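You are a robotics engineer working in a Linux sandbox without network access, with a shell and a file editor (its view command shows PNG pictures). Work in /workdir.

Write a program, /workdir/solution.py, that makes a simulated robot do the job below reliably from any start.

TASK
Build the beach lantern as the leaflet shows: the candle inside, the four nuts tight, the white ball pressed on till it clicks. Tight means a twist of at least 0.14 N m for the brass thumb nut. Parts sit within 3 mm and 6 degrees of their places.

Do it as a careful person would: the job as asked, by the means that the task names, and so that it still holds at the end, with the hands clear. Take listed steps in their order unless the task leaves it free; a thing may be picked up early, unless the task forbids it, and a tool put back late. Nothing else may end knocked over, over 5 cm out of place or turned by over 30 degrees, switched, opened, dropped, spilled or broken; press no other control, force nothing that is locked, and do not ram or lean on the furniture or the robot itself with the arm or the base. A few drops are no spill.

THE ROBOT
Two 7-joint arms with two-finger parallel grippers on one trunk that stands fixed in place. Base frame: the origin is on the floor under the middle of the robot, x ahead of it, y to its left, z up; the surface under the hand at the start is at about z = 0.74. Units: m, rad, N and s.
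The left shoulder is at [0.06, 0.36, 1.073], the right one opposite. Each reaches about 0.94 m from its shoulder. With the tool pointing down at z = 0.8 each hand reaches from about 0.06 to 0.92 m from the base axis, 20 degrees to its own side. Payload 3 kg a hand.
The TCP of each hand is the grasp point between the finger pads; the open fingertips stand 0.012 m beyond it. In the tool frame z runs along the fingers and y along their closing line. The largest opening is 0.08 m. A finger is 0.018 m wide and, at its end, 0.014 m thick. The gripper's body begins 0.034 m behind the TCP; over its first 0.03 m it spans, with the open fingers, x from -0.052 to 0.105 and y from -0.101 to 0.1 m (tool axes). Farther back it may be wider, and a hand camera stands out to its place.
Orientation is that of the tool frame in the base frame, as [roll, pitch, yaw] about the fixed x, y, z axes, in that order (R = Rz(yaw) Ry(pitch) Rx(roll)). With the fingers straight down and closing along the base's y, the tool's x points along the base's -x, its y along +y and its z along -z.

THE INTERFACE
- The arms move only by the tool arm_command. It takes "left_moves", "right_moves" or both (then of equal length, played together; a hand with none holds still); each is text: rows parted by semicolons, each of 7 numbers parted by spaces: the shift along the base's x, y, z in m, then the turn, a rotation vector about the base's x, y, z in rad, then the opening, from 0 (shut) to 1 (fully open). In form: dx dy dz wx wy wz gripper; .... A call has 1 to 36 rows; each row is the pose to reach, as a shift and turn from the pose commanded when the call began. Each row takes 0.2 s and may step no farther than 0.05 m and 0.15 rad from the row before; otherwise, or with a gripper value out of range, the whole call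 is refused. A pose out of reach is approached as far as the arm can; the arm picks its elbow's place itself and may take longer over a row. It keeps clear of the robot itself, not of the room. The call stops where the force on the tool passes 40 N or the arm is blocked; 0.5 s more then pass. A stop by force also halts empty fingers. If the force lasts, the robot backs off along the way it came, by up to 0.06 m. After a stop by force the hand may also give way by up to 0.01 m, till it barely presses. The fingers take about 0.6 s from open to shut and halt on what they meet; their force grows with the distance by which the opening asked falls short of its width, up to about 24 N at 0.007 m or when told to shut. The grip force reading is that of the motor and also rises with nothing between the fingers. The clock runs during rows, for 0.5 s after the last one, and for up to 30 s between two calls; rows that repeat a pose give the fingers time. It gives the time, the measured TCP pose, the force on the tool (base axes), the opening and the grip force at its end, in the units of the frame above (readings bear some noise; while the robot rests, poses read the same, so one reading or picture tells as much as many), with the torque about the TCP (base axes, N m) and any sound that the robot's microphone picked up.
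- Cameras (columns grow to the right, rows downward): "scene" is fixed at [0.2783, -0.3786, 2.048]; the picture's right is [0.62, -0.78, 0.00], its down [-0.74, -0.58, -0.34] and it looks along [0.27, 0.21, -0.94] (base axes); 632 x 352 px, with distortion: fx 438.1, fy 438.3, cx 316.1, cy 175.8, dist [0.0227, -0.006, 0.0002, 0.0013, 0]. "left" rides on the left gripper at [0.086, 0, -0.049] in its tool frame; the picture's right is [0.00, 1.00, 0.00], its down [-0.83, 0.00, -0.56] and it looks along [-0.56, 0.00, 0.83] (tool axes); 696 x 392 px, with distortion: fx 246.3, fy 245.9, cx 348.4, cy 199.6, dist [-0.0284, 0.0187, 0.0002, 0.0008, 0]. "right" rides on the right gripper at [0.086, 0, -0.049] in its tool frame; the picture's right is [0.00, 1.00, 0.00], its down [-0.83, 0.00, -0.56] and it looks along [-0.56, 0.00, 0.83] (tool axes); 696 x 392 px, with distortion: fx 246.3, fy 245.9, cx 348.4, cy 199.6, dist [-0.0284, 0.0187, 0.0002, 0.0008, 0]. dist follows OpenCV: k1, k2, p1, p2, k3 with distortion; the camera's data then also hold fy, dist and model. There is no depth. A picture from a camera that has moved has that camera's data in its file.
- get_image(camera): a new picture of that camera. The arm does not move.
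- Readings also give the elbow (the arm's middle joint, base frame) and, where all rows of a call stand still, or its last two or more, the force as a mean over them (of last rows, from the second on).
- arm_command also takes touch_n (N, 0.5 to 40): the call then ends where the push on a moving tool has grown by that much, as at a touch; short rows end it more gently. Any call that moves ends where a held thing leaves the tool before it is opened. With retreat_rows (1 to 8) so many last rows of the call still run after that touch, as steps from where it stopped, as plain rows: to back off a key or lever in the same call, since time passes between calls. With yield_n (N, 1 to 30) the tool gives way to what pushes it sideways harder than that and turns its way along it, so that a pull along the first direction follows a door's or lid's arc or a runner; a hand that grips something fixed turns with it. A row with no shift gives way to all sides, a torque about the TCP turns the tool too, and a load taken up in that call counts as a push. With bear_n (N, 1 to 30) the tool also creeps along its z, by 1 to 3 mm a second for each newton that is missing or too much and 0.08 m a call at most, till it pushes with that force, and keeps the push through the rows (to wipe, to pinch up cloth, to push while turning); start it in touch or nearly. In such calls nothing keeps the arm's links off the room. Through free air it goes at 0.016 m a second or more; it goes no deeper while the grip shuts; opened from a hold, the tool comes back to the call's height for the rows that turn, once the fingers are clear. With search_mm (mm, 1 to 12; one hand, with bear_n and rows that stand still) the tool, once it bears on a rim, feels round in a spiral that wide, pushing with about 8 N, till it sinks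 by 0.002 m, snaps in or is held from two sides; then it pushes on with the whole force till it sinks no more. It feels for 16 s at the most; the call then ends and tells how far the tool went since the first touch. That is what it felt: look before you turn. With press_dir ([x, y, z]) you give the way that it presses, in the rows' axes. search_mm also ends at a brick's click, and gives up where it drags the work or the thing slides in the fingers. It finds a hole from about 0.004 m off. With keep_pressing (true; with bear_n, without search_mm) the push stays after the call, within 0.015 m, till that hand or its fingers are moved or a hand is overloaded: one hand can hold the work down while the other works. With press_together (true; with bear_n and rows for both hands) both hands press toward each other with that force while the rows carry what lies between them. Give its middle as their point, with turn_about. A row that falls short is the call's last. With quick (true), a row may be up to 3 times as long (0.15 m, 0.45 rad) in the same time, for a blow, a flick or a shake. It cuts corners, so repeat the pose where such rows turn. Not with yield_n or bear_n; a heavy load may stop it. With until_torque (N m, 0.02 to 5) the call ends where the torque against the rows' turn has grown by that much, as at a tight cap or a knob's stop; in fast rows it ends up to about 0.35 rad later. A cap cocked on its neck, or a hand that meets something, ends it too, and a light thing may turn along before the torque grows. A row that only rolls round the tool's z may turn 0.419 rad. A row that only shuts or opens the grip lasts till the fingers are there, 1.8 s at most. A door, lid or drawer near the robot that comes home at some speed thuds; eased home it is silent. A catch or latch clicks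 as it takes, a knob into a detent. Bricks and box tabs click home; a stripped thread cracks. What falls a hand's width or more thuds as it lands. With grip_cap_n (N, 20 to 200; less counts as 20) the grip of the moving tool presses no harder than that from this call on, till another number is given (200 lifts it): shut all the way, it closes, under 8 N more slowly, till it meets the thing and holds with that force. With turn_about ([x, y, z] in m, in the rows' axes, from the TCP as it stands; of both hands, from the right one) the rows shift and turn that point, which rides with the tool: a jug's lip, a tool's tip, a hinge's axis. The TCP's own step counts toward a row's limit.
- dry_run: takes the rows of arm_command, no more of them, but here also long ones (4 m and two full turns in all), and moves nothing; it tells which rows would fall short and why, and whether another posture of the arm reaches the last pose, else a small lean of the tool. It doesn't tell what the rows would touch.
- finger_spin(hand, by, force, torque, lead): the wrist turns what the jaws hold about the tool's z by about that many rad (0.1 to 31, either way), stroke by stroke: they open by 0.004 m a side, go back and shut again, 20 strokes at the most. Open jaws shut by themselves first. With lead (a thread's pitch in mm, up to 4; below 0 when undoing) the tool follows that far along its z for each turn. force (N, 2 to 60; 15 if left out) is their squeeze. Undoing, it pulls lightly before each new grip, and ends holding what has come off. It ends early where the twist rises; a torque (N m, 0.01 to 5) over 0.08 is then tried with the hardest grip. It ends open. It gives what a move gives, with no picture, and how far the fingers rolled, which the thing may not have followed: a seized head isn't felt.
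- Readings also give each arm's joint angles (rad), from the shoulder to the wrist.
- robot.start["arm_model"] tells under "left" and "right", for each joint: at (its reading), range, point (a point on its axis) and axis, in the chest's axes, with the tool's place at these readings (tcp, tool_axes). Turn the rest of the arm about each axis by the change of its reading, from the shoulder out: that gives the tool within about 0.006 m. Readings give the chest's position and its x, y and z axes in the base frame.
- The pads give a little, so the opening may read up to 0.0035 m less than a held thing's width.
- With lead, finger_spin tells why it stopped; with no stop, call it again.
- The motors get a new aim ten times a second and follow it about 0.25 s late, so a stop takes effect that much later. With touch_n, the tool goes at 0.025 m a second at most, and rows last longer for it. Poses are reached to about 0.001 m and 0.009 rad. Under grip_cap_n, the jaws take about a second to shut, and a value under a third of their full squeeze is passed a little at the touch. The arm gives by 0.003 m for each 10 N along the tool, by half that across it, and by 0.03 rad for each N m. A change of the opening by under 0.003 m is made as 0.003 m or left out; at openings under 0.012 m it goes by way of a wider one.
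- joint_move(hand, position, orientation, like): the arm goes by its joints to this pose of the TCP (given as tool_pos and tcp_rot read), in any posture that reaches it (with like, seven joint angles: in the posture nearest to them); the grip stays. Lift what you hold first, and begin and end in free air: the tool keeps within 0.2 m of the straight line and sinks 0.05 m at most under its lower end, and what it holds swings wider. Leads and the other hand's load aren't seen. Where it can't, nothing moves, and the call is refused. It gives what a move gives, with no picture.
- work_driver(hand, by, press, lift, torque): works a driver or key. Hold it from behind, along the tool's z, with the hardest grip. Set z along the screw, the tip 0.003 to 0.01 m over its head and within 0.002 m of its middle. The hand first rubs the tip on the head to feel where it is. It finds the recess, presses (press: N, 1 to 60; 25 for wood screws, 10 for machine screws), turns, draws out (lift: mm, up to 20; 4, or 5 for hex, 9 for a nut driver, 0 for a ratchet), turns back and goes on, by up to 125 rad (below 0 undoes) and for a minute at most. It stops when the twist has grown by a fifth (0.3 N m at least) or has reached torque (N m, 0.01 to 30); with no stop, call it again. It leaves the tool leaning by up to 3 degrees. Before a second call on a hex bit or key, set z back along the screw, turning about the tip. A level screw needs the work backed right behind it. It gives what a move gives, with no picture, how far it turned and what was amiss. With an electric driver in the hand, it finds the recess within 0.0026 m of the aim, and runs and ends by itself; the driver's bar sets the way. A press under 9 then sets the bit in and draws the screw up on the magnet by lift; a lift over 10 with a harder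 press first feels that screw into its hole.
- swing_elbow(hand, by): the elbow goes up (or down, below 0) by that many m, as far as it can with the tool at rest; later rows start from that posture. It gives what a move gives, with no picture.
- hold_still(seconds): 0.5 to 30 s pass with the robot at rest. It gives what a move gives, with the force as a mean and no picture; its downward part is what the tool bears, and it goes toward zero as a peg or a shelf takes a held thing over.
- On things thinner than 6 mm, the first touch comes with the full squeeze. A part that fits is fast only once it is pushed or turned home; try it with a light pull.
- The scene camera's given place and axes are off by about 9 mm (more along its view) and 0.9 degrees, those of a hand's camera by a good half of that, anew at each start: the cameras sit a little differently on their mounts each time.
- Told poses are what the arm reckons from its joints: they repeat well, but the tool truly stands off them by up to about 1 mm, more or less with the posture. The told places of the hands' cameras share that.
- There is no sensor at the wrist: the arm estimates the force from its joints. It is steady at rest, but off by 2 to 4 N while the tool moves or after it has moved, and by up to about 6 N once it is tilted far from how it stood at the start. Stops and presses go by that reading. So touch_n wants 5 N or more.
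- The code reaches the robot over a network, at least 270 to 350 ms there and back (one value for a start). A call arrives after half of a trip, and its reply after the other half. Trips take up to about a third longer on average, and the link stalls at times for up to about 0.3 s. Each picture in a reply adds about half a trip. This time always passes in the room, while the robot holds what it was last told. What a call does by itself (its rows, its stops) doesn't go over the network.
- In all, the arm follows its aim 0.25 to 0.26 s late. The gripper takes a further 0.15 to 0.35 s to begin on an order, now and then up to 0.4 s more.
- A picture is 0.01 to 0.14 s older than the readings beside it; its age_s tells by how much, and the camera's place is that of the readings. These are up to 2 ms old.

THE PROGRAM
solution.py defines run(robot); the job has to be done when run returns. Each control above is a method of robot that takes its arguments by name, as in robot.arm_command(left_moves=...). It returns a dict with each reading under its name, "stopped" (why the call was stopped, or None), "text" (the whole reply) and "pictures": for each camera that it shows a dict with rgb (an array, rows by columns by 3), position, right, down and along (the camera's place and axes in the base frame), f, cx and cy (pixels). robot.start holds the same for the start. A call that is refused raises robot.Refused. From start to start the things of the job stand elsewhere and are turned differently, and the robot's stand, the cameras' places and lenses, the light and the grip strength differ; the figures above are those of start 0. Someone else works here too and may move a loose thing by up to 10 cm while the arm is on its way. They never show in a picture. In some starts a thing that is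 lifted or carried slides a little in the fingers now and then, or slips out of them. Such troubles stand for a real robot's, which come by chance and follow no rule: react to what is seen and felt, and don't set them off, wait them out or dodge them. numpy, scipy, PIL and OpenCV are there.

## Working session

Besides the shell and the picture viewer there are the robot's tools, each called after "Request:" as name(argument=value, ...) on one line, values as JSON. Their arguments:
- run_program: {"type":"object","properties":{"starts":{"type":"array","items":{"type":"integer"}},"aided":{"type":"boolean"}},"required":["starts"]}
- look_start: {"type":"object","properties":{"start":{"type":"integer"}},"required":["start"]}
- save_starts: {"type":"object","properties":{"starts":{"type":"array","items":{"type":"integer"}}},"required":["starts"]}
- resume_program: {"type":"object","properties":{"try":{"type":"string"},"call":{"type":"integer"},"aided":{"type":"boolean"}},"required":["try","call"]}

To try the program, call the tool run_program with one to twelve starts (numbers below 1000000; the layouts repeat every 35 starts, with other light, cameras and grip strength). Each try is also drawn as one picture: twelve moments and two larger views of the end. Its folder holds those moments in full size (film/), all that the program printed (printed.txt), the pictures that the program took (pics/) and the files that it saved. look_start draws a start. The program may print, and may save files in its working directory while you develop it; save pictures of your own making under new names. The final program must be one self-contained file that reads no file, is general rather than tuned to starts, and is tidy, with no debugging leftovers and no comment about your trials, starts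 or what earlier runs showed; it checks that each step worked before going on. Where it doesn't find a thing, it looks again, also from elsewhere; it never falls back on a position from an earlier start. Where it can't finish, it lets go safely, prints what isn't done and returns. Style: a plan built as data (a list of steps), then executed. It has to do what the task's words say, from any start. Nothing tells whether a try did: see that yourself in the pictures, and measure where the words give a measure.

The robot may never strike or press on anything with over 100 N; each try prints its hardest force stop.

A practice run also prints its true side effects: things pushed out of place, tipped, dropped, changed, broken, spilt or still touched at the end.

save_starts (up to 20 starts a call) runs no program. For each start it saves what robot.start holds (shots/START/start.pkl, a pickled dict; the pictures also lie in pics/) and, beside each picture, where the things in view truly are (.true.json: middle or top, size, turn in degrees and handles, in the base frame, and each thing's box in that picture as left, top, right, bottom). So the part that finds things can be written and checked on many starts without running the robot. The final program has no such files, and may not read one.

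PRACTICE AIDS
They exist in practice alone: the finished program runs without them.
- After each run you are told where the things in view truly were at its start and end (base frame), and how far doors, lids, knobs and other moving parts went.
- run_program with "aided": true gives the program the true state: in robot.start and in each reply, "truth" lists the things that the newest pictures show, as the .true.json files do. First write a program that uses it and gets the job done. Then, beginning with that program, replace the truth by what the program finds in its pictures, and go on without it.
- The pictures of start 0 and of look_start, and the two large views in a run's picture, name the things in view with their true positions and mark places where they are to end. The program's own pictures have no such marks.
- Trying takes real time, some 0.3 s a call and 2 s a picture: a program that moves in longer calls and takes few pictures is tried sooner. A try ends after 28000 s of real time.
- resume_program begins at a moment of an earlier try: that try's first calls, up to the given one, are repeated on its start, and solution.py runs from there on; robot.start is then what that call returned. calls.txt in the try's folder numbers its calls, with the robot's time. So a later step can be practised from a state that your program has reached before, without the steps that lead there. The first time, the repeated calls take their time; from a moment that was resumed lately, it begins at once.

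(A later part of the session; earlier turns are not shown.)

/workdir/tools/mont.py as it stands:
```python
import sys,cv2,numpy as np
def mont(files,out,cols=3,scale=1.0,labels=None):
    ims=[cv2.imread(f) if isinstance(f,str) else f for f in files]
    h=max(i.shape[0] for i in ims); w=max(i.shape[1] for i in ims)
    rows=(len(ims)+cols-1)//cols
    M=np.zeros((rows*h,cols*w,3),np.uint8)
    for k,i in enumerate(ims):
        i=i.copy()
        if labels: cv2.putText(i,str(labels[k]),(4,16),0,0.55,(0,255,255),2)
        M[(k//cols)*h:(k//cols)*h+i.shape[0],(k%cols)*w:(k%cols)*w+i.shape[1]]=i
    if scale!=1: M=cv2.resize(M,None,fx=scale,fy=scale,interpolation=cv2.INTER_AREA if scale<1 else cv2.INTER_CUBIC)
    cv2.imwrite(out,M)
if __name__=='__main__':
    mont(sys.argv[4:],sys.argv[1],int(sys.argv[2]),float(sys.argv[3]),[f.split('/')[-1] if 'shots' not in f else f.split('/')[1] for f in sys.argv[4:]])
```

```bash
cd /workdir; cat src/60_steps.py src/90_run.py
```

```text
# ---------------------------------------------------------------------------------------------
# The steps
# ---------------------------------------------------------------------------------------------

LOOKOUTS = {"left": ((0.38, 0.05), (0.68, 0.05), (0.68, 0.2), (0.68, 0.35), (0.38, 0.3)),
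            "right": ((0.38, -0.17), (0.68, -0.17), (0.72, -0.38), (0.38, -0.38))}
VARIATIONS = ((0, 0, 0), (0.03, 0.04, 0.25), (-0.03, 0.02, -0.25))                      # ahead, inward, yaw
CIRCUIT = ((0, 0, 0), (-1.4, 0, 0), (0, 0.3, 0.06), (1.4, 0, 0), (0, -0.4, 0.03))       # yaw, tilt, set back
NUDGES = ((0, 0), (0, 0), (0.001, 0), (-0.001, 0), (0, 0.0008), (0, -0.0008))           # along the tool's x and y
HOVER = 0.06
FREE_THREAD = 36                # how far a nut turns on its rod before it nears the frame
SNUG = 0.15                     # the twist at which running a nut down ends
TIGHT = (0.2, 0.18, 0.2, 0.17, SNUG)    # the twists asked for in turn, as the pads may slip at the hardest
PRESSES = (26, 34, 39)


@dataclass(eq=False)
class Seat:
    """Where a part belongs."""

    kind: Kind
    place: np.ndarray           # in the base's frame
    entry: float                # height of its underside where it first meets the lantern
    guides: tuple               # the kind of part that it has to meet, and how many of the nearest
    proud: float = 0.0018       # how far above its place a light push may leave it
    straight: bool = False      # whether the fingers have to point straight down
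    sight: float = 0.028        # how far above the entry it lets the camera see the guides
    aside: float = 0.0          # how far along the tool's x it is held out of the way for that
    sure: float = 0.42          # the share of its edges that have to show to prove it there
    part: Part = None           # the part that fills it

    @property
    def grips(self):
        return [grip for grip in self.kind.grips if not self.straight or grip[2, 2] < -0.999]

    @property
    def depth(self):
        return self.entry - self.place[2, 3]


class Builder:
    """The robot at work on the lantern."""

    def __init__(self, robot):
        self.arms = [Arm(robot, "left"), Arm(robot, "right")]
        self.scene = Scene()
        self.overviews = 0
        self.offered = None     # the seat over which a part was last held

    # Getting about

    def nearer_arm(self, place):
        return min(self.arms, key=lambda arm: apart(pose(arm.shoulder), place))

    def steer(self, arm, goal, floor=None):
        """Goes over all parts to the goal; the arm is untwisted before its elbow goes out toward a wall."""
        def way(end):
            return clear_way(self.scene, arm, end, floor or self.scene.top() + 0.02) if self.scene.fixtures else [end]

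        was_out, goes_out = (arm.side * arm.elbow_y(end) > 0.33 for end in (arm.tool, goal))
        if goes_out and (not was_out or abs(arm.twist_for(goal)) > 0.35) and not arm.held:
            arm.go(*way(arm.gate))
            arm.untwist(goal)
        arm.go(*way(goal))

    def park(self, but=None):
        for arm in self.arms:
            if arm is not but and apart(arm.tool, arm.home) > 0.01:
                self.steer(arm, arm.home)

    def travel(self, arm, goal, floor=None):
        self.park(but=arm)
        self.steer(arm, goal, floor)

    def rise(self, arm):
        """Goes straight up, gently at first, till the hand and its load are above all parts."""
        hang = arm.held.kind.shape.height + 0.012 if arm.held else 0.015
        lift = self.scene.top() + 0.02 + hang - arm.tool[2, 3]
        if lift > 0.002:
            gentle = arm.line(arm.tool, shifted(arm.tool, min(lift, 0.03) * UP), 0.01)
            arm.go(shifted(arm.tool, lift * UP), step=0.03, first=gentle)

    # Looking

    def tour(self, arm, stances):
        """Takes a picture from each of the stances, which are above everything."""
        if not arm.held:
            arm.opening = FULL_OPENING
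        views = []
        for tool in stances:
            self.travel(arm, tool)
            views.append(arm.look())
        return views

    def overview(self):
        """Pictures of the whole table, from other places than the last time."""
        ahead, inward, yaw = VARIATIONS[self.overviews % len(VARIATIONS)]
        self.overviews += 1
        return [view for arm in self.arms for view in self.tour(
            arm, [stance((x + ahead, y - arm.side * inward, 1.05), yaw) for x, y in LOOKOUTS[arm.name]])]

    def circuit(self, arm, place, height, steps=CIRCUIT):
        """Pictures of one place from several sides."""
        centre = arm.vantage(place, height)
        azimuth = arm.azimuth(pose(centre))
        return self.tour(arm, [stance(centre - back * heading(azimuth), azimuth + yaw, tilt) for yaw, tilt, back in steps])

    def survey(self):
        """Calibrates the hand cameras on the blue plates, and finds the fixtures and the parts."""
        views = self.overview()
        for arm in self.arms:
            arm.wood = unit(np.median([view.wood for view in views if view.arm is arm], axis=0))
        plates = [(kind, likeliest(views, kind, ((0.3, 1.0), (-0.6, 0.36)))) for kind in (BASE, FRAME)]
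        for arm in reversed(self.arms):
            views += self.circuit(arm, plates[0][1], 0.93)
        if calibrate(views, plates).share < 0.7:
            raise Trouble("the pictures don't agree with each other")
        self.scene.furnish(views)
        self.scene.identify(views)
        self.scene.add_racks()

    def look_again(self):
        """Gets the hands clear and finds everything anew."""
        for arm in self.arms:
            if arm.held and not arm.holds():
                self.let_go(arm)
            self.rise(arm)
        if self.scene.fixtures:
            self.scene.identify(self.overview(), self.in_hand())

    def in_hand(self):
        return [arm.held for arm in self.arms if arm.held]

    def loose(self, kind):
        parts = self.scene.of_kind(kind)
        if not parts:
            raise Trouble(f"no {kind.name} is to be seen")
        return parts

    def confirm(self, views, part):
        """Corrects a loose part's place from close by."""
        bodies = self.scene.bodies(without=part)
        place, fit = refine(views, part.kind, part.place, (0.004, 0.004, *part.play), (8, 5, 3, 2, 1.5), bodies)
        if fit.shares[-1] < (0.4 if len(views) == 1 else 0.3):
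            raise Trouble(f"the {part.kind.name} is not where it was")
        part.place = place

    def check_hold(self, arm):
        """Measures how the part sits in the fingers; gives the picture."""
        if not arm.holds():
            raise Trouble(f"the {arm.held.kind.name} is not in the fingers")
        view = arm.look()
        arm.held.place = refine_held(view, arm.held.kind, arm.held.place)
        return view

    def sight_seat(self, view, seat):
        """Corrects the lantern's place from a picture, and gives the seat's by its guides."""
        scene = self.scene
        around = scene.lantern + ([Part(view.held.kind, view.tool @ view.arm.held.place)] if view.held else [])
        change, fit = refine_together([view], [part for part in scene.lantern if part.kind is not PANE], scene.origin,
                                      (0.003, 0.003, 0.02), (6, 4, 3, 2, 1.5), around)
        if fit.share < 0.4:
            raise Trouble("the lantern is not where it was")
        scene.move_lantern(change)
        place = scene.origin @ seat.place
        kind, count = (seat.kind, 1) if seat.part else seat.guides
        guides = sorted((part for part in scene.lantern if part.kind is kind), key=lambda part: apart(part.place, place))
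        change, _ = refine_together([view], guides[:count], place, (0.001, 0.001, 0.01 if count > 1 else FIXED),
                                    (3, 2, 1.5), around)
        return change @ place

    # Handling loose parts

    def pick(self, transfer):
        arm, part = transfer.arm, transfer.part
        arm.opening = part.kind.opening
        self.travel(arm, shifted(part.settled @ transfer.grip, HOVER * UP))
        views = []
        for height in (0.02, 0):
            views.append(arm.look())
            self.confirm(views, part)
            tool = part.settled @ transfer.grip
            if arm.feel(shifted(tool, height * UP)):
                self.scene.failed.append(tool)
                raise Trouble(f"the hand met something on its way to the {part.kind.name}")
        arm.set_fingers(0)
        self.scene.loose.remove(part)
        arm.held, arm.source = Part(part.kind, inverse(transfer.grip)), tool
        if not arm.holds():
            self.scene.failed.append(tool)
            raise Trouble(f"the fingers missed the {part.kind.name}")

    def let_go(self, arm):
        arm.set_fingers(arm.held.kind.opening)
        arm.held = None

    def set_down(self, arm, tool):
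        """Lowers the held part at about the tool pose till it is borne, and leaves it there."""
        self.travel(arm, shifted(tool, 0.035 * UP), TABLE + 0.035)
        arm.feel(shifted(tool, -0.004 * UP), step=0.002)
        self.let_go(arm)
        self.rise(arm)

    def put_back(self):
        for arm in self.arms:
            if arm.held:
                self.set_down(arm, arm.source)

    def move(self, part, spots):
        """Stands a part in one of the spots on the table."""
        goals = [way for spot in spots for way in ways_round(part.kind, spot)]
        transfer = best_transfer(self.scene, self.arms, [part], part.kind.grips, goals)
        if not part.kind.turns and (transfer is None or transfer.cost > 4):
            transfer = best_transfer(self.scene, self.arms, [part], cramped_grips(part.kind), goals)
        if transfer is None:
            raise Trouble(f"the {part.kind.name} can't be reached")
        self.pick(transfer)
        self.set_down(transfer.arm, transfer.goal @ transfer.grip)
        part.place = transfer.goal
        self.scene.loose.append(part)
        self.confirm([transfer.arm.look()], part)

    def inspect(self, part):
        """Finds a toppled part anew from close by; what it leant on may be gone."""
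        x, y = part.place[:2, 3]
        views = self.circuit(self.nearer_arm(part.place), part.place, self.scene.top() + 0.05)
        places = find(views, part.kind, 1, ((x - 0.03, x + 0.03), (y - 0.03, y + 0.03)), self.scene.screens(without=part))
        if not places:
            raise Trouble(f"the {part.kind.name} is not where it was")
        part.place = places[0]

    def stand_up(self, part):
        self.inspect(part)
        if not part.stands:
            transfer = best_righting(self.scene, self.arms, part)
            if transfer is None:
                raise Trouble(f"the toppled {part.kind.name} can't be reached")
            self.pick(transfer)
            self.set_down(transfer.arm, transfer.goal @ transfer.grip)
            self.look_again()

    def fetch(self, seat):
        """Picks up a part for the seat, unless a hand has one; gives the arm and the part's way round."""
        scene = self.scene
        for _ in range(6):
            place = scene.origin @ seat.place
            goals = ways_round(seat.kind, place)
            for arm in self.arms:
                if arm.held:
                    judge = Judge(scene, arm.held)
                    cost, k = min((judge.rate(arm, goal @ inverse(arm.held.place)), k) for k, goal in enumerate(goals))
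                    if cost < np.inf and (not seat.straight or arm.held.place[2, 2] < -0.998):
                        return arm, inverse(place) @ goals[k]
                    self.put_back()
                    self.look_again()
            parts = self.loose(seat.kind)
            transfer = best_transfer(scene, self.arms, [part for part in parts if part.stands], seat.grips, goals)
            if transfer:
                self.pick(transfer)
                self.rise(transfer.arm)
                return transfer.arm, inverse(place) @ transfer.goal
            if parts[0].stands:
                self.move(parts[0], free_spots(scene, parts[0]))
            else:
                self.stand_up(parts[0])
        raise Trouble(f"no grip on the {seat.kind.name} suits its place")

    # Working on the lantern

    def line_up(self, arm, seat, way, nudge):
        """Brings the held part to just above its entry; gives the tool pose that would seat it."""
        place = self.scene.origin @ seat.place
        seated = place @ way @ inverse(arm.held.place) @ pose((seat.aside, 0, 0))
        self.travel(arm, shifted(seated, (self.scene.top() + seat.sight + 0.002 - place[2, 3]) * UP))
        self.offered = seat
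        for height, aside in ((seat.sight, seat.aside), (0.006, 0)):
            place = self.sight_seat(self.check_hold(arm), seat)
            seated = arm.aim(place @ way) @ pose((nudge[0] + aside, nudge[1], 0))
            if arm.feel(shifted(seated, (seat.depth + height) * UP)):
                raise Trouble(f"the {seat.kind.name} met something above its place")
        arm.look()
        return arm.aim(place @ way) @ pose((*nudge, 0))

    def offer(self, seat):
        """Lowers a part into the seat as far as a light push takes it; gives the arm that holds it."""
        arm, way = self.fetch(seat)
        for attempt, nudge in enumerate(NUDGES):
            seated = self.line_up(arm, seat, way, nudge)
            if not arm.feel(shifted(seated, (seat.depth - 0.006) * UP), step=0.0015):
                arm.feel(shifted(seated, -0.006 * UP), step=0.003, force=10)
            # A long part that keeps stopping just short has slid in the fingers.
            if arm.look().tool[2, 3] - seated[2, 3] < seat.proud + 0.005 * (attempt > 1 and seat.depth > 0.05):
                return arm
            arm.go(shifted(arm.tool, (seated[2, 3] + seat.depth + 0.02 - arm.tool[2, 3]) * UP), step=0.008)
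        if not seat.kind.turns:
            self.rise(arm)
            self.put_back()
        raise Trouble(f"the {seat.kind.name} won't go in")

    def accept(self, views, seat):
        """Counts the seat's part to the lantern, if the views show it there."""
        if self.scene.shows_filled(views, seat):
            seat.part = Part(seat.kind, self.scene.origin @ seat.place)
            self.scene.lantern.append(seat.part)

    def is_filled(self, seat):
        """Whether the seat has its part; looks, if the part has gone missing over it."""
        if not seat.part and self.offered is seat and self.scene.missing(seat.kind, self.in_hand()):
            place = self.scene.origin @ seat.place
            self.accept(self.circuit(self.nearer_arm(place), place, self.scene.top() + 0.07, CIRCUIT[::2]), seat)
        return seat.part is not None

    def leave(self, arm, seat):
        """Takes the open hand off a part, and checks that the part has stayed in its seat."""
        arm.go(shifted(arm.tool, 0.012 * UP), step=0.006)
        views = [arm.look()]
        self.rise(arm)
        self.accept(views + [arm.look()], seat)
        if not seat.part:
            raise Trouble(f"the {seat.kind.name} does not show in its place")

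    def hover(self, seat, height, opening):
        """Brings the handier hand straight down to a height over the origin of a seat's part."""
        judge = Judge(self.scene, seat.part)
        cost, arm, tool = min(((judge.rate(arm, tool), arm, tool) for arm in self.arms for tool in
                               (stance(seat.part.place[:3, 3] + height * UP, yaw) for yaw in np.arange(24) * np.pi / 12)),
                              key=lambda option: option[0])
        if cost == np.inf:
            raise Trouble(f"the {seat.kind.name} can't be reached")
        arm.opening = FULL_OPENING / 2
        self.travel(arm, shifted(tool, 0.04 * UP))
        for above in (0.02, 0):
            place = self.sight_seat(arm.look(), seat)
            arm.opening = arm.opening if above else opening
            if arm.feel(pose(place[:3, 3] + (height + above) * UP, tool[:3, :3])):
                raise Trouble(f"the hand met something on its way to the {seat.kind.name}")
        return arm

    def turn_nut(self, arm, seat, angle, torque):
        """Spins a nut as Arm.spin does, and follows the lantern, which the hand may drag along."""
        nut = (self.scene.origin @ seat.place)[:3, 3]
        result = arm.spin(angle, torque, nut[2] + NUT_GRIP)
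        view = arm.look()
        before = self.scene.origin
        guesses = [upright(*view.tool[:2, 3], 0, yaw) @ pose((*-nut[:2], 0)) for yaw in np.arange(0.16, -1.2, -0.08)]
        self.scene.find_lantern([view], guesses[1:4], guesses[:1] + guesses[4:])
        if abs(yaw_of(self.scene.origin @ inverse(before))) > 0.5:
            raise Trouble("the lantern turns with the nut")
        return result

    # The steps of the plan

    def place_base(self):
        """Brings the base to where both hands reach all of it."""
        scene = self.scene
        if self.in_hand():
            self.put_back()
            self.look_again()
        base = self.loose(BASE)[0]
        for site, in_the_way in building_sites(scene, base)[:1]:
            for part in in_the_way:
                self.move(part, free_spots(scene, part, site))
            if apart(site, base.place) > 0.001:
                self.move(base, [site])
            return scene.begin_lantern(base)
        raise Trouble("there is no room to build in")

    def insert(self, seat):
        if not self.is_filled(seat):
            arm = self.offer(seat)
            self.let_go(arm)
            self.leave(arm, seat)

    def screw_on(self, seat):
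        """Runs a nut down its rod till it is snug on the frame."""
        if self.is_filled(seat):
            return
        arm = self.offer(seat)
        arm.held = None
        remaining = FREE_THREAD
        for _ in range(12):
            rolled, tight = self.turn_nut(arm, seat, np.clip(remaining, 2.4, 18), SNUG)
            remaining -= rolled
            if tight:
                break
        self.leave(arm, seat)

    def tighten(self, seat):
        """Takes a fresh grip on a nut and turns it by short strokes till it stands a hard twist."""
        arm = self.hover(seat, NUT_GRIP, NUT.opening)
        for torque in TIGHT * 4:
            rolled, tight = self.turn_nut(arm, seat, 0.4 if torque > SNUG else 2, torque)
            if tight and rolled < 0.35:
                return self.rise(arm)
        raise Trouble("the nut does not grow tight")

    def press_home(self, seat):
        """Presses on the ball with the shut fingertips till it clicks."""
        def clicked():
            return any("snap" in arm.heard for arm in self.arms)

        if not clicked():
            arm = self.hover(seat, seat.kind.shape.height + 0.024, 0)
            for force in PRESSES:
                if not clicked():
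                    arm.feel(shifted(arm.tool, -0.03 * UP), step=0.0015, force=force)
            self.rise(arm)
        if not clicked():
            raise Trouble("no click was heard")

    def withdraw(self):
        """Puts back whatever a hand holds, and takes the hands away."""
        for arm in self.arms:
            if arm.held and not arm.holds():
                self.let_go(arm)
            self.rise(arm)
        self.put_back()
        self.park()


# ---------------------------------------------------------------------------------------------
# The plan, in the leaflet's order
# ---------------------------------------------------------------------------------------------

TRIES = 5


def plan():
    """The steps, each with what it does in words, its action and the action's arguments."""
    cup = Seat(CUP, pose(0.017 * UP), BASE_TOP, (BASE, 1))
    candle = Seat(CANDLE, pose(0.0185 * UP), 0.035, (CUP, 1))
    posts = [Seat(POST, upright(*rod, 0.016, (k + 2) * QUARTER), ROD_TOP, (ROD, 1), sure=0.6)
             for k, rod in enumerate(RODS)]
    panes = [Seat(PANE, upright(0, 0, BASE_TOP, k * QUARTER) @ pose((0, 0.047, 0)), 0.12, (POST, 2), sure=0.7)
             for k in range(4)]
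    frame = Seat(FRAME, pose(0.12 * UP), ROD_TOP, (ROD, 4), sight=0.04, aside=-0.026)
    nuts = [Seat(NUT, pose((*RODS[k], 0.13)), ROD_TOP, (ROD, 1), proud=0.0066, straight=True, sight=0.018)
            for k in (0, 2, 1, 3)]
    hood = Seat(HOOD, pose(0.123 * UP), 0.13, (FRAME, 1))
    ball = Seat(BALL, pose(0.1686 * UP), 0.179, (HOOD, 1), proud=0.005, straight=True)
    return [
        ("look over the table", Builder.survey),
        ("bring the base within reach", Builder.place_base),
        ("set the cup into the base", Builder.insert, cup),
        ("stand the candle in the cup", Builder.insert, candle),
        *[(f"slide post {k} over its rod", Builder.insert, post) for k, post in enumerate(posts, 1)],
        *[(f"slide pane {k} into its grooves", Builder.insert, pane) for k, pane in enumerate(panes, 1)],
        ("lay the top frame on", Builder.insert, frame),
        *[(f"screw nut {k} on", Builder.screw_on, nut) for k, nut in enumerate(nuts, 1)],
        *[(f"tighten nut {k}", Builder.tighten, nut) for k, nut in enumerate(nuts, 1)],
        ("set the hood into the frame", Builder.insert, hood),
        ("set the ball on the hood's pin", Builder.insert, ball),
        ("press the ball till it clicks", Builder.press_home, ball),
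        ("take the hands away", Builder.withdraw),
    ]


def carry_out(robot, builder, name, action, *arguments):
    """Does a step, looking anew before each further try; tells whether it got done."""
    for attempt in range(TRIES):
        try:
            if attempt:
                builder.look_again()
            action(builder, *arguments)
            return True
        except (Trouble, robot.Refused) as trouble:
            print(f"Could not {name}: {trouble}.")
    return False


def run(robot):
    builder = Builder(robot)
    steps = plan()
    for k, step in enumerate(steps):
        if not carry_out(robot, builder, *step):
            carry_out(robot, builder, *steps[-1])
            print("Not done: " + "; ".join(name for name, *_ in steps[k:-1] or steps[-1:]) + ".")
            return
    print("The lantern is built.")
```

```bash
cd /workdir; python3 tools/build.py final; ls -lt --time-style=full-iso tries 2>/dev/null | head -5; ls; nproc; cat tools/sub.py tools/fallen.py tools/plan.py exp/drops.py; cat tools/build.py
```

```text
dev
exp
pics
runs
shots
solution.py
src
start0
tools
view
2
def sub(p,*pairs):
    p=p if p.startswith('/') else '/workdir/src/'+p; s=open(p).read()
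    for a,b in zip(pairs[::2],pairs[1::2]):
        assert a in s,(p,a); s=s.replace(a,b,1)
    open(p,'w').write(s)
def between(p,start,end,new):
    p=p if p.startswith('/') else '/workdir/src/'+p; s=open(p).read(); a=s.index(start); b=s.index(end,a+1) if end else len(s)
    open(p,'w').write(s[:a]+new+s[b:])
exec(open('/workdir/tools/show.py').read().split("if __name__")[0])
def after_truth(D):
    out=[]
    for c in [i[0] for i in D['after']]:
        for t in D['truths'].get(c) or []:
            if not any(o['name']==t['name'] and np.linalg.norm(np.subtract(o['centre'],t['centre']))<0.004 for o in out): out.append(t)
    return out
def crop(V,tgt,k=0,half=60,size=330):
    tgt=np.array(tgt)
    V=sorted((v for v in V if v.inside(v.project(tgt),45)),key=lambda v:np.linalg.norm(v.camera[:3,3]-tgt)) or V
    v=V[min(k,len(V)-1)]; c=v.project(tgt)
    return rot(cv2.resize(cv2.getRectSubPix(bgr(v),(2*half+1,)*2,tuple(map(float,np.clip(c,0,690)))),(size,size),interpolation=cv2.INTER_CUBIC))
RUNS=sorted(r.split('/')[-1] for r in glob.glob('/workdir/runs/024_*'))
"""plan.py [layouts]: the real Builder with ideal arms on the saved scenes"""
exec(open('/workdir/tools/data.py').read())
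KINDS={k.name:k for k in (BASE,CUP,CANDLE,POST,PANE,FRAME,NUT,HOOD,BALL)}
class R:
    start={f'{h}_{k}':v for h in('left','right') for k,v in (('tool_pos',[0.38,0.38 if h=='left' else -0.38,1.05]),('tcp_rot',[np.pi,0,np.pi]),('finger_gap',0.08),('joint angles',[0]*7))}
OUT=[]
R.start['pictures']={h:dict(zip(('right','down','along','position'),(stance(R.start[h+'_tool_pos'])@MOUNT)[:3].T)) for h in ('left','right')}
def _play(s,poses,**o):
    worst=max(s.stretch(p) for p in poses)
    if worst>0.715: OUT.append('STRETCH%.2f'%worst)
    s.tool=s.reading=poses[-1]; return False
class FV:
    def __init__(s,arm): s.tool=arm.tool; s.arm=arm
Arm.play=_play; Arm.untwist=lambda s,g:OUT.append('u') if VERB else 0; Arm.look=lambda s:FV(s); Arm.holds=lambda s:s.held is not None
def _spin(s,a): return (0.1,True)
Arm.spin=_spin
Builder.confirm=lambda *a:None; Builder.check_hold=lambda s,arm:None; Builder.sight_seat=lambda s,v,seat:s.scene.origin@seat.place
Builder.turn_nut=lambda *a:(0.1,True); Scene.shows_filled=lambda *a:True; Scene.identify=lambda *a:None; Builder.inspect=lambda *a:None
_pick=Builder.pick
def pick(s,t):
    if t.cost>2.2 or VERB: OUT.append('%s %s%.1f/%.0f'%(t.part.kind.name[-4:],t.arm.name[0],t.cost,1e3*Judge(s.scene,t.part).clutter.room(HAND_BODY,t.part.settled@t.grip)))
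    s.last=t; _pick(s,t)
Builder.pick=pick
_move=Builder.move
def move(s,p,spots):
    if p.kind is not BASE: OUT.append('move %s %.2f,%.2f'%(p.kind.name[-4:],*p.place[:2,3]))
    else: OUT.append('site %.2f,%.2f'%tuple(spots[0][:2,3]))
    _move(s,p,spots)
Builder.move=move
_su=Builder.stand_up
def su(s,p):
    _su(s,p); g=s.last.goal; OUT.append('right %.0f>%.0f'%(np.degrees(np.arccos(abs(p.place[2,2]))),np.degrees(np.arccos(min(1,abs(g[2,2]))))))
    s.scene.loose.append(Part(NUT,upright(*g[:2,3],TABLE)))
Builder.stand_up=su
_ph=Builder.press_home
def ph(s,seat):
    try: _ph(s,seat)
    except Trouble as e:
        if 'click' not in str(e): raise
Builder.press_home=ph
VERB=os.environ.get('V')
def scene(s):
    d=pickle.load(open(f'/workdir/tools/scenes/{s}.pkl','rb')); sc=Scene(); sc.bounds=d['bounds']; sc.fixtures=[(Solid(c),p) for c,p in d['fixtures']]
    sc.loose=[Part(KINDS[n],p) for n,p in d['parts']]; return sc
def job(s):
    t0=time.time(); OUT.clear(); b=Builder(R); b.scene=scene(s)
    for name,action,*args in plan()[1:]:
        try: action(b,*args)
        except Trouble as e:
            OUT.append('FAIL %s: %s %s'%(name,e,[p.place[:2,3] for p in b.scene.of_kind(args[0].kind)] if args else '')); break
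    return '%d %s %.0fs'%(s,'|'.join(OUT),time.time()-t0)
if __name__=='__main__':
    import multiprocessing as mp
    for r in mp.Pool(2).imap(job,[int(a) for a in sys.argv[1:]] or [s for s in range(35) if os.path.exists(f'/workdir/tools/scenes/{s}.pkl')]): print(r,flush=True)


def drop_one(b, kind, rng, share=None):
    sc = b.scene
    site = upright(0.52, -0.02, TABLE + 0.02)
    tr = best_transfer(sc, b.arms, [p for p in sc.of_kind(kind) if p.stands], kind.grips, [None])
    return tr


def drop(b, kind, rng, reach=(0.0, 0.6)):
    sc = b.scene
    options = []
    for p in sc.of_kind(kind):
        tr = p.stands and best_transfer(sc, b.arms, [p], kind.grips, [p.settled])
        if tr:
            options.append(tr)
    if not options:
        return log("NO", kind.name)
    tr = min(options, key=lambda t: t.cost + rng.uniform(0, 0.5))
    arm = tr.arm
    try:
        b.pick(tr)
        b.rise(arm)
        way = (np.array([0.52, -0.02, arm.tool[2, 3]]) - arm.tool[:3, 3]) * rng.uniform(*reach)
        step = unit(way) * 0.015
        if np.linalg.norm(way) > 0.05:
            arm.go(shifted(arm.tool, way - 3 * step))
        arm.opening = min(FULL_OPENING, kind.width + 0.03)
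        arm.held = None
        arm.play([shifted(arm.tool, k * step) for k in range(1, 6)])
        log("DROPPED", kind.name, mm(arm.tool[:3, 3]), repr(arm.heard)); arm.heard = ""
    except Trouble as e:
        log("RAISED", kind.name, e)
        arm.held = None
        arm.set_fingers(FULL_OPENING)
        b.rise(arm)


def drop_all(b):
    rng = np.random.default_rng(int(b.scene.loose[0].place[0, 3] * 1e6))
    for kind in (POST, PANE, HOOD, CANDLE, CUP, NUT, BALL):
        drop(b, kind, rng)
    views = b.overview()
    DEV["after"] = [vinfo(v) for v in views]
    del views
    seen = {}
    truth = DEV["truth"]
    DEV["close"] = []
    for t in truth:
        log("TRUTH", {k: v for k, v in t.items() if k not in ("box", "boxes")})


def plan():
    return [("survey", Builder.survey), ("drops", drop_all), ("take the hands away", Builder.withdraw)]
"""build.py [final] [stop=N] [from=RUNDIR:STEP] [extra=file]"""
import sys,glob,pickle,base64,zlib
o=dict((a.split('=',1)+[1])[:2] for a in sys.argv[1:])
s=''.join(open(f).read() for f in sorted(glob.glob('/workdir/src/*.py')))
if 'final' not in o:
    d=open('/workdir/dev/95_dev.py').read()
    if 'stop' in o: d=d.replace('STOP_AFTER = None','STOP_AFTER = '+o['stop'])
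    if 'from' in o:
        r,k=o['from'].split(':'); calls,state=pickle.load(open(f'/workdir/runs/{r}/dev.pkl','rb'))['states'][int(k)]
        d=d.replace('RESUME = None','RESUME = %r'%base64.b64encode(zlib.compress(pickle.dumps((int(k),calls,state)))))
        print('resume',r,'call',calls)
    if 'extra' in o: s+=open(o['extra']).read()
    s+=d
open('/workdir/solution.py','w').write(s); compile(s,'solution.py','exec')
```

```bash
cd /workdir; cat dev/95_dev.py; cat tools/det3.py
```

```text
# ---- dev harness ----
import resource, pickle, base64, zlib, time, traceback
np.set_printoptions(precision=4, suppress=True, linewidth=200)
KINDS = {k.name: k for k in (BASE, ROD, CUP, CANDLE, POST, PANE, FRAME, NUT, HOOD, BALL, LEAFLET, STRIP)}
RESUME = None
STOP_AFTER = None
DEV = dict(calls=0, t=0.0, fits=[], states={})

def log(*a):
    with open("log.txt", "a") as f:
        print("[%d %.0f]" % (DEV["calls"], DEV["t"]), *a, file=f)

class Counted:
    def __init__(s, robot): s.robot = robot; s.start = robot.start; s.Refused = robot.Refused
    def __getattr__(s, name):
        def call(**k):
            r = getattr(s.robot, name)(**k); DEV["calls"] += 1; DEV["t"] = r.get("t", DEV["t"])
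            if name == "get_image":
                for p in r["pictures"].values(): p["call"] = DEV["calls"]
            else:
                h = k.get("hand") or ("left" if "left_moves" in k else "right")
                opts = {a: b for a, b in k.items() if not a.endswith("_moves") and a not in ("hand", "position", "orientation", "like", "lead", "force")}
                extra = {a: b for a, b in r.items() if not a.startswith(("left", "right", "chest", "stopped", "head")) and a not in ("t", "text", "pictures", "truth")}
                DEV.setdefault("trace", []).append((DEV["calls"], h, name, r[h + "_tool_pos"], r[h + "_tcp_rot"], r[h + "_elbow"], r[h + "_joint angles"], r[h + "_contact_force"], r[h + "_finger_gap"]))
                for key in [key for key in extra if key.startswith(("hardest", "stops so far"))]:
                    if DEV.get(key) == extra[key]: del extra[key]
                    else: DEV[key] = extra[key]
                if set(opts) - {"touch_n"} or r.get("stopped") or extra:
                    why = r.get("stopped") or ""
                    log(h[0].upper(), "" if name == "arm_command" else name, opts if opts != {"touch_n": 6} else "", mm(r[h + "_tool_pos"]), "F", mm(r[h + "_contact_force"], 1),
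                        "gap", r[h + "_finger_gap"], "TOUCH" if "as much as was asked" in why else why, extra or "")
            if r.get("truth"):
                DEV["truth"] = r["truth"]; DEV.setdefault("truths", {})[DEV["calls"]] = r["truth"] if name == "get_image" else None
            return r
        return call

_view_init = View.__init__
def _vi(self, picture, arm):
    _view_init(self, picture, arm); self.call = picture.get("call")
View.__init__ = _vi

def mm(v, k=1e3): return ",".join("%g" % (round(x * k, 1) + 0.0) for x in v)
def six(m): return mm(m[:3, 3]) + " " + mm(np.degrees(turn_vector(m[:3, :3])), 1)
def vinfo(v): return (v.call, v.arm.name, v.gap, v.arm.mount_error, v.arm.wood)
_refine, _refine_held = refine, refine_held
def refine(views, kind, place, spreads, windows=(5, 3, 2, 1.5), bodies=()):
    out, fit = _refine(views, kind, place, spreads, windows, bodies)
    if len(views) < 4 and DEV.get("on") and not DEV.get("quiet"):
        DEV["fits"].append(("stand", [vinfo(v) for v in views], kind.name, place, out))
        log("f%d" % (len(DEV["fits"]) - 1), kind.name, mm(out[:3, 3]), "y%.1f" % np.degrees(yaw_of(out)), "d%.1f" % (1e3 * apart(place, out)), "sh %.2f" % fit.shares[-1], fit.count)
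    return out, fit
def refine_held(view, kind, place):
    out = _refine_held(view, kind, place)
    DEV["fits"].append(("held", [vinfo(view)], kind.name, view.tool @ place, view.tool @ out))
    log("f%d" % (len(DEV["fits"]) - 1), "held", kind.name, "d", six(out @ inverse(place)), "gap", view.gap)
    return out
_together = refine_together
def refine_together(views, parts, about, spreads, windows, around):
    change, fit = _together(views, parts, about, spreads, windows, around)
    DEV["fits"].append(("group", [vinfo(v) for v in views], [(p.kind.name, change @ p.place) for p in parts], [(p.kind.name, p.place) for p in around if p not in parts], None))
    w = change @ about
    if not DEV.get("quiet"): log("f%d" % (len(DEV["fits"]) - 1), "lantern" if spreads[0] > 0.002 else "guide", mm(w[:2, 3]), "y%.1f" % np.degrees(yaw_of(w)), "d", mm((w - about)[:2, 3]), "sh %.2f" % fit.share, fit.count)
    return change, fit
_identify = Scene.identify
def _id(self, views, held=()):
    on = DEV.get("on"); DEV["on"] = False
    _identify(self, views, held); DEV["on"] = on
    DEV.setdefault("surveys", []).append([vinfo(v) for v in views])
    log("FOUND", " ".join("%s:%.0f,%.0f" % (p.kind.name[-4:], *p.place[:2, 3] * 1e3) for p in self.loose))
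Scene.identify = _id
def _quiet(f, tell):
    def g(*a):
        q = DEV.get("quiet"); DEV["quiet"] = True
        try: out = f(*a)
        finally: DEV["quiet"] = q
        if not q and DEV.get("on"): tell(out, *a)
        return out
    return g
refine_nut = _quiet(refine_nut, lambda out, views, *a: len(views) < 4 and log("nut axis z %.2f sh %.2f dark %.2f" % (out[0][2, 2], out[1].share, bore_darkness(views, out[0]))))
Scene.find_lantern = _quiet(Scene.find_lantern, lambda out, sc, *a: log("f%d" % (len(DEV["fits"]) - 1), "LANTERN", mm(sc.origin[:2, 3]), "y%.1f" % np.degrees(yaw_of(sc.origin))))
_offer = Builder.offer
def _of(self, seat):
    arm = _offer(self, seat); log("PROUD %s %.1f" % (seat.kind.name, 1e3 * (arm.tool[2, 3] - DEV["seated"][2, 3]))); return arm
Builder.offer = _of
_filled = Scene.shows_filled
def _fi(self, views, seat):
    DEV["quiet"] = True
    place = self.origin @ seat.place
    out, fit = _refine(views, seat.kind, place, (0.001, 0.001, 0.001, FIXED, FIXED, FIXED), (3, 2, 1.5), [b for p in self.lantern for b in p.bodies()])
    DEV["fits"].append(("stand", [vinfo(v) for v in views], seat.kind.name, place, out))
    ok = _filled(self, views, seat); DEV["quiet"] = False
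    log("f%d" % (len(DEV["fits"]) - 1), "FILLED", seat.kind.name, ok, "%.2f" % fit.share, np.round(fit.shares, 2), fit.count, "d", mm((out - place)[:3, 3])); return ok
Scene.shows_filled = _fi
_line_up = Builder.line_up
def _lu(self, *a):
    s = _line_up(self, *a); DEV["seated"] = s; log("seated", mm(s[:3, 3]), "left to go", mm((s[:3, 3] - a[0].tool[:3, 3])[:2]), "rot", mm(np.degrees(turn_vector(s[:3, :3] @ a[0].tool[:3, :3].T)), 1), a[3] if any(a[3]) else ""); return s
Builder.line_up = _lu

def dump_state(b):
    sc = b.scene
    P = lambda p: {**vars(p), "kind": p.kind.name}
    return dict(arms=[{k: v for k, v in vars(a).items() if k not in ("robot", "reply", "held")} for a in b.arms],
                loose=[P(p) for p in sc.loose], lantern=[P(p) for p in sc.lantern],
                fixtures=[(s.corners, p) for s, p in sc.fixtures],
                overviews=b.overviews, rest={k: v for k, v in vars(sc).items() if k not in ("loose", "lantern", "fixtures")})
def load_state(b, d):
    sc = b.scene
    P = lambda p: Part(**{**p, "kind": KINDS[p["kind"]]})
    for a, v in zip(b.arms, d["arms"]): vars(a).update(v)
    sc.loose = [P(p) for p in d["loose"]]; sc.lantern = [P(p) for p in d["lantern"]]
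    sc.fixtures = [(Solid(c), p) for c, p in d["fixtures"]]; vars(sc).update(d["rest"]); b.overviews = d.get("overviews", 1)

def _wrap(k, name, action):
    def step(b, *args):
        log("STEP", k, name)
        try:
            action(b, *args)
            DEV["states"][k + 1] = (DEV["calls"], dump_state(b))
        except Exception as e:
            log("RAISED", repr(e) if isinstance(e, Trouble) else traceback.format_exc()); raise
        finally:
            DEV["on"] = True
            pickle.dump(DEV, open("dev.pkl", "wb"))
    return step
_plan, _run = plan, run
def run(robot):
    steps = [(name, _wrap(k, name, action), *rest) for k, (name, action, *rest) in enumerate(_plan())]
    first = 0
    if RESUME:
        first, calls, state = pickle.loads(zlib.decompress(base64.b64decode(RESUME)))
        DEV["calls"] = calls; DEV["on"] = True
        init = Builder.__init__
        def resumed(self, robot):
            init(self, robot); load_state(self, state)
            for _, _, *rest in steps[:first]:
                for seat in rest:
                    seat.part = min((p for p in self.scene.lantern if p.kind is seat.kind), key=lambda p: apart(p.place, self.scene.origin @ seat.place))
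        Builder.__init__ = resumed
    globals()["plan"] = lambda: steps[first:STOP_AFTER] + steps[-1:] * bool(STOP_AFTER)
    _run(Counted(robot))
    log("END", resource.getrusage(resource.RUSAGE_SELF).ru_maxrss // 1024, "MB")
"""det3.py [RUN ...]: identify() on the first survey of dev runs, against the truth"""
exec(open('/workdir/tools/show.py').read().split("if __name__")[0])
NAMES={BASE:'lantern base',FRAME:'top frame',POST:'grooved post',PANE:'sea-glass pane',HOOD:'copper hood',CANDLE:'cream votive candle',CUP:'brass candle cup',NUT:'brass thumb nut',BALL:'ball'}
def truth_of(s):
    T={}
    for f in glob.glob(f'/workdir/shots/{s%35}/pics/*.true.json'):
        for t in json.load(open(f))['things']: T[(t['name'],tuple(t['centre']))]=t
    return list(T.values())
def views_of(run):
    if '_' not in run:
        s=int(run); V,arms,truth=load(s,False); sv=[v for v in V if v.tag=='survey']
        for a in arms.values(): a.wood=unit(np.median([v.wood for v in sv if v.arm is a],axis=0))
        calibrate(V,[(K,candidates(sv,K,((0.3,1.0),(-0.6,0.36)))[0][1]) for K in(BASE,FRAME)]); return s,V,truth
    s=int(run.split('start')[1]); return s,[getview(run,i) for i in dev(run)['surveys'][0]],truth_of(s)
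def job(run):
    s,V,truth=views_of(run); t0=time.time()
    sc=Scene(); sc.furnish(V); sc.identify(V); sc.add_racks(); out=[]
    for K,n in NAMES.items():
        T=[tp(truth,n,k) for k in range(sum(t['name']==n for t in truth))]; P=[p.place for p in sc.of_kind(K)]; E=[];Y=[]
        for t in T:
            if not P: break
            p=min(P,key=lambda p:apart(t,p)); c=carry(p,[0,0,K.shape.height/2])
            E.append(np.linalg.norm(c[:2]-t[:2,3])*1e3 if K is not NUT else np.linalg.norm(p[:3,3]-t[:3,3])*1e3)
            if K.turns: Y.append(abs(np.degrees(wrapped(yaw_of(p)-yaw_of(t),2*np.pi/(1 if K is POST else K.turns)))))
        e,y=max(E or [0]),max(Y or [0])
        if K is NUT:
            e=max(min(np.linalg.norm(p.middle-t['centre']) for p in sc.of_kind(K)) for t in truth if t['name']==n)*1e3
            out+=['strip' for p in sc.of_kind(K) if p.stands and p.place[2,3]>0.744]+['tilt %.0f at %s'%(np.degrees(np.arccos(p.place[2,2])),p.middle) for p in sc.of_kind(K) if not p.stands]
        if len(P)!=K.count or e>2.5 or y>4: out.append('%s%s %.1f%s'%(K.name[-5:],'' if len(P)==K.count else ' ONLY %d'%len(P),e,' y%d'%y if Y else ''))
    pickle.dump(dict(bounds=sc.bounds,fixtures=[(so.corners,p) for so,p in sc.fixtures],parts=[(p.kind.name,p.place) for p in sc.loose]),open(f'/workdir/tools/scenes/{s%35}.pkl','wb'))
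    return '%s %s %s %.0fs'%(run,'|'.join(out),'ball %s leaf %s fx %d'%([p.place[:2,3] for p in sc.of_kind(BALL)],sc.fixtures[0][1][:2,3],len(sc.fixtures)),time.time()-t0)
if __name__=='__main__':
    import multiprocessing as mp
    for r in mp.Pool(2).imap(job,sys.argv[1:] or [str(s) for s in SETS]+['011_start3','011_start16']): print(r,flush=True)
```

```bash
cd /workdir; head -c 900 tools/data.py; echo; sed -n 1,30p tools/show.py; (timeout 560 python3 tools/plan.py > /tmp/plan_old.txt 2>&1; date); cat /tmp/plan_old.txt
```

```text
import pickle,sys,glob,time,os
sys.path.insert(0,'/workdir/tools')
exec(''.join(open(f).read() for f in sorted(glob.glob('/workdir/src/*.py'))))
from mont import mont
np.set_printoptions(precision=3,suppress=True,linewidth=200)
SETS={s:'007' for s in (0,1,3,9,11,21)}; SETS.update({s:'008' for s in (4,7,10,13,16,19,22,25,27,30,32)})
class FakeArm:
    def __init__(s,name): s.name=name; s.gap=0.08; s.mount=MOUNT; s.mount_error=np.eye(4); s.held=None; s.wood=unit(np.array([1.0,0.62,0.27]))
def load(s,cal=True):
    log,truth=pickle.load(open(f'/workdir/runs/{SETS[s]}_start{s}/log.pkl','rb'))
    arms={h:FakeArm(h) for h in('left','right')}; V=[]
    for tag,h,c,r in log:
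        if tag not in('survey','cal'): continue
        arms[h].gap=r[h+'_finger_gap']; v=View(c,arms[h]); v.tag=tag; v.h=h; v.r=r; V.append(v)
    if cal:
        E=pickle.load(open('/workdir/tools/E2.pkl','rb'))
        f
"""show.py RUN fit [fit ...]   overlays; 'cNNN' shows a whole picture"""
exec(open('/workdir/tools/data.py').read())
KINDS={k.name:k for k in (BASE,ROD,CUP,CANDLE,POST,PANE,FRAME,NUT,HOOD,BALL)}
def dev(run): return pickle.load(open(f'/workdir/runs/{run}/dev.pkl','rb'))
def getview(run,info):
    call,name,gap,me,wood=info; a=FakeArm(name); a.gap=gap; a.mount_error=me; a.wood=wood
    v=from_png(picfile(run,call),a); v.call=call; return v
def picfile(run,call):
    calls=[int(l.split()[0]) for l in open(f'/workdir/runs/{run}/calls.txt') if 'get_image' in l]
    files=sorted((f for f in glob.glob(f'/workdir/runs/{run}/pics/*t.png') if '/000_' not in f),key=lambda f:int(f.split('/')[-1].split('_')[0]))
    return files[calls.index(call)-len(calls)]
def dots(v,P,size=440):
    c=np.round((P.min(0)+P.max(0))/2); half=int(np.ptp(P,axis=0).max()/2+14); scale=size/(2*half+1)
    im=cv2.resize(cv2.getRectSubPix(np.clip(bgr(v)*1.2,0,255).astype('u1'),(2*half+1,2*half+1),tuple(c.astype(float))),(size,size),interpolation=cv2.INTER_CUBIC)
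    for p in P: cv2.circle(im,tuple((((p-c+half+0.5)*scale-0.5)*4).round().astype(int)),4,(255,0,255),-1,cv2.LINE_AA,2)
    return rot(im)
def tile(v,K,pl,size=440):
    s=Sighting(v,K.shape,lambda x:inverse(v.camera)@pl); P=s.predict(None)
    c=np.round((P.min(0)+P.max(0))/2); half=int(np.ptp(P,axis=0).max()/2+12)
    return cv2.resize(overlay(v,[(K.shape,pl)],half,size/(2*half+1),centre=c),(size,size))
if __name__=='__main__':
    ims=[];L=[]
    for a in sys.argv[1:]:
        if '_' in a: run=a; D=dev(run); continue
        if a[0]=='c': ims.append(rot(cv2.imread(picfile(run,int(a[1:])))))
        elif D['fits'][int(a)][0]=='group':
            how,infos,parts,around,_=D['fits'][int(a)]; v=getview(run,infos[-1]); P=[Part(KINDS[n],p) for n,p in parts]; A=P+[Part(KINDS[n],p) for n,p in around]
            px=np.vstack([Sighting(v,q.kind.shape,lambda x:inverse(v.camera)@q.place,[b for o in A if o is not q and o.kind is not BASE for b in o.bodies()]).predict(None) for q in P])
            ims.append(dots(v,px))
        else:
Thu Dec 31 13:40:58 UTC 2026
0 move ndle 0.49,-0.05|site 0.51,0.01|move nut 0.81,-0.03|nut r2.2/19|move nut 0.88,-0.34|nut r4.7/6 8s
1 site 0.44,0.04|move ndle 0.84,-0.50|pane l2.3/17|pane l3.0/30 6s
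2 move nut 0.49,-0.03|site 0.51,0.02|hood r2.3/14 5s
3 site 0.52,-0.02|move ball 0.88,-0.46|ball r2.9/11 6s
4 site 0.44,0.04|hood r7.6/4 6s
5 site 0.49,0.05|nut r8.0/8|STRETCH0.72|right 89>21|hood r2.9/30 6s
6 site 0.52,-0.02|move nut 0.81,-0.10 7s
7 move nut 0.55,-0.06|site 0.62,-0.04|move nut 0.83,-0.09 9s
8 site 0.50,-0.02 5s
9 site 0.47,0.03|move nut 0.87,-0.12|nut r2.7/30|hood r3.8/11 6s
10 move nut 0.88,-0.30|nut r3.3/6 6s
11 move ndle 0.53,-0.10|site 0.47,-0.09|move nut 0.87,-0.36 7s
12 site 0.44,-0.08|right 31>1|move nut 0.90,-0.30|nut r3.0/17|move ball 0.85,-0.37 8s
13 site 0.44,-0.08|move nut 0.90,-0.34|nut r3.1/5|hood r3.4/24 7s
14 site 0.44,-0.09 6s
15 site 0.44,-0.08 5s
16 site 0.52,-0.02|move nut 0.82,-0.05|nut r2.3/30 8s
17 site 0.46,0.05|move nut 0.88,-0.35|nut r2.8/6 7s
18 site 0.51,0.01|move nut 0.78,0.03|nut l3.3/4|move nut 0.86,-0.01|nut r5.1/10|right 30>1|hood r2.9/17 10s
19 move nut 0.53,-0.03|site 0.44,0.02 7s
20 site 0.44,-0.08 5s
21 site 0.52,-0.04|rame r3.1/30|move nut 0.87,0.27 6s
22 site 0.46,0.03|move nut 0.88,0.24|nut l2.5/10 7s
23 move nut 0.52,0.01|site 0.47,-0.03|nut r8.6/6|right 35>35 7s
24 site 0.44,-0.07 5s
25 move ndle 0.43,-0.05|site 0.45,-0.01|move nut 0.82,0.12|move nut 0.78,0.00 9s
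26 move nut 0.46,0.04|site 0.49,0.03|move ball 0.69,-0.55|ball r2.5/5 6s
27 move cup 0.50,-0.09|site 0.51,-0.07|move nut 0.89,0.23|nut l3.7/8|move ball 0.89,-0.41|ball r2.5/30 6s
28 site 0.48,-0.02|move ball 0.90,-0.40|ball r3.4/13 5s
29 move ndle 0.49,-0.11|site 0.44,-0.10 7s
30 site 0.44,-0.03 5s
31 move nut 0.47,0.03|site 0.48,0.04|move ndle 0.90,-0.37|ndle r3.5/5|nut l8.1/18|right 89>41 10s
32 site 0.48,-0.03|move cup 0.90,-0.34|cup r3.4/7|move ndle 0.90,-0.43|ndle r2.3/30|move ball 0.81,-0.04 9s
33 site 0.44,-0.08|move cup 0.88,-0.36|cup r2.6/8 6s
34 move nut 0.51,-0.08|site 0.54,-0.03 5s
```

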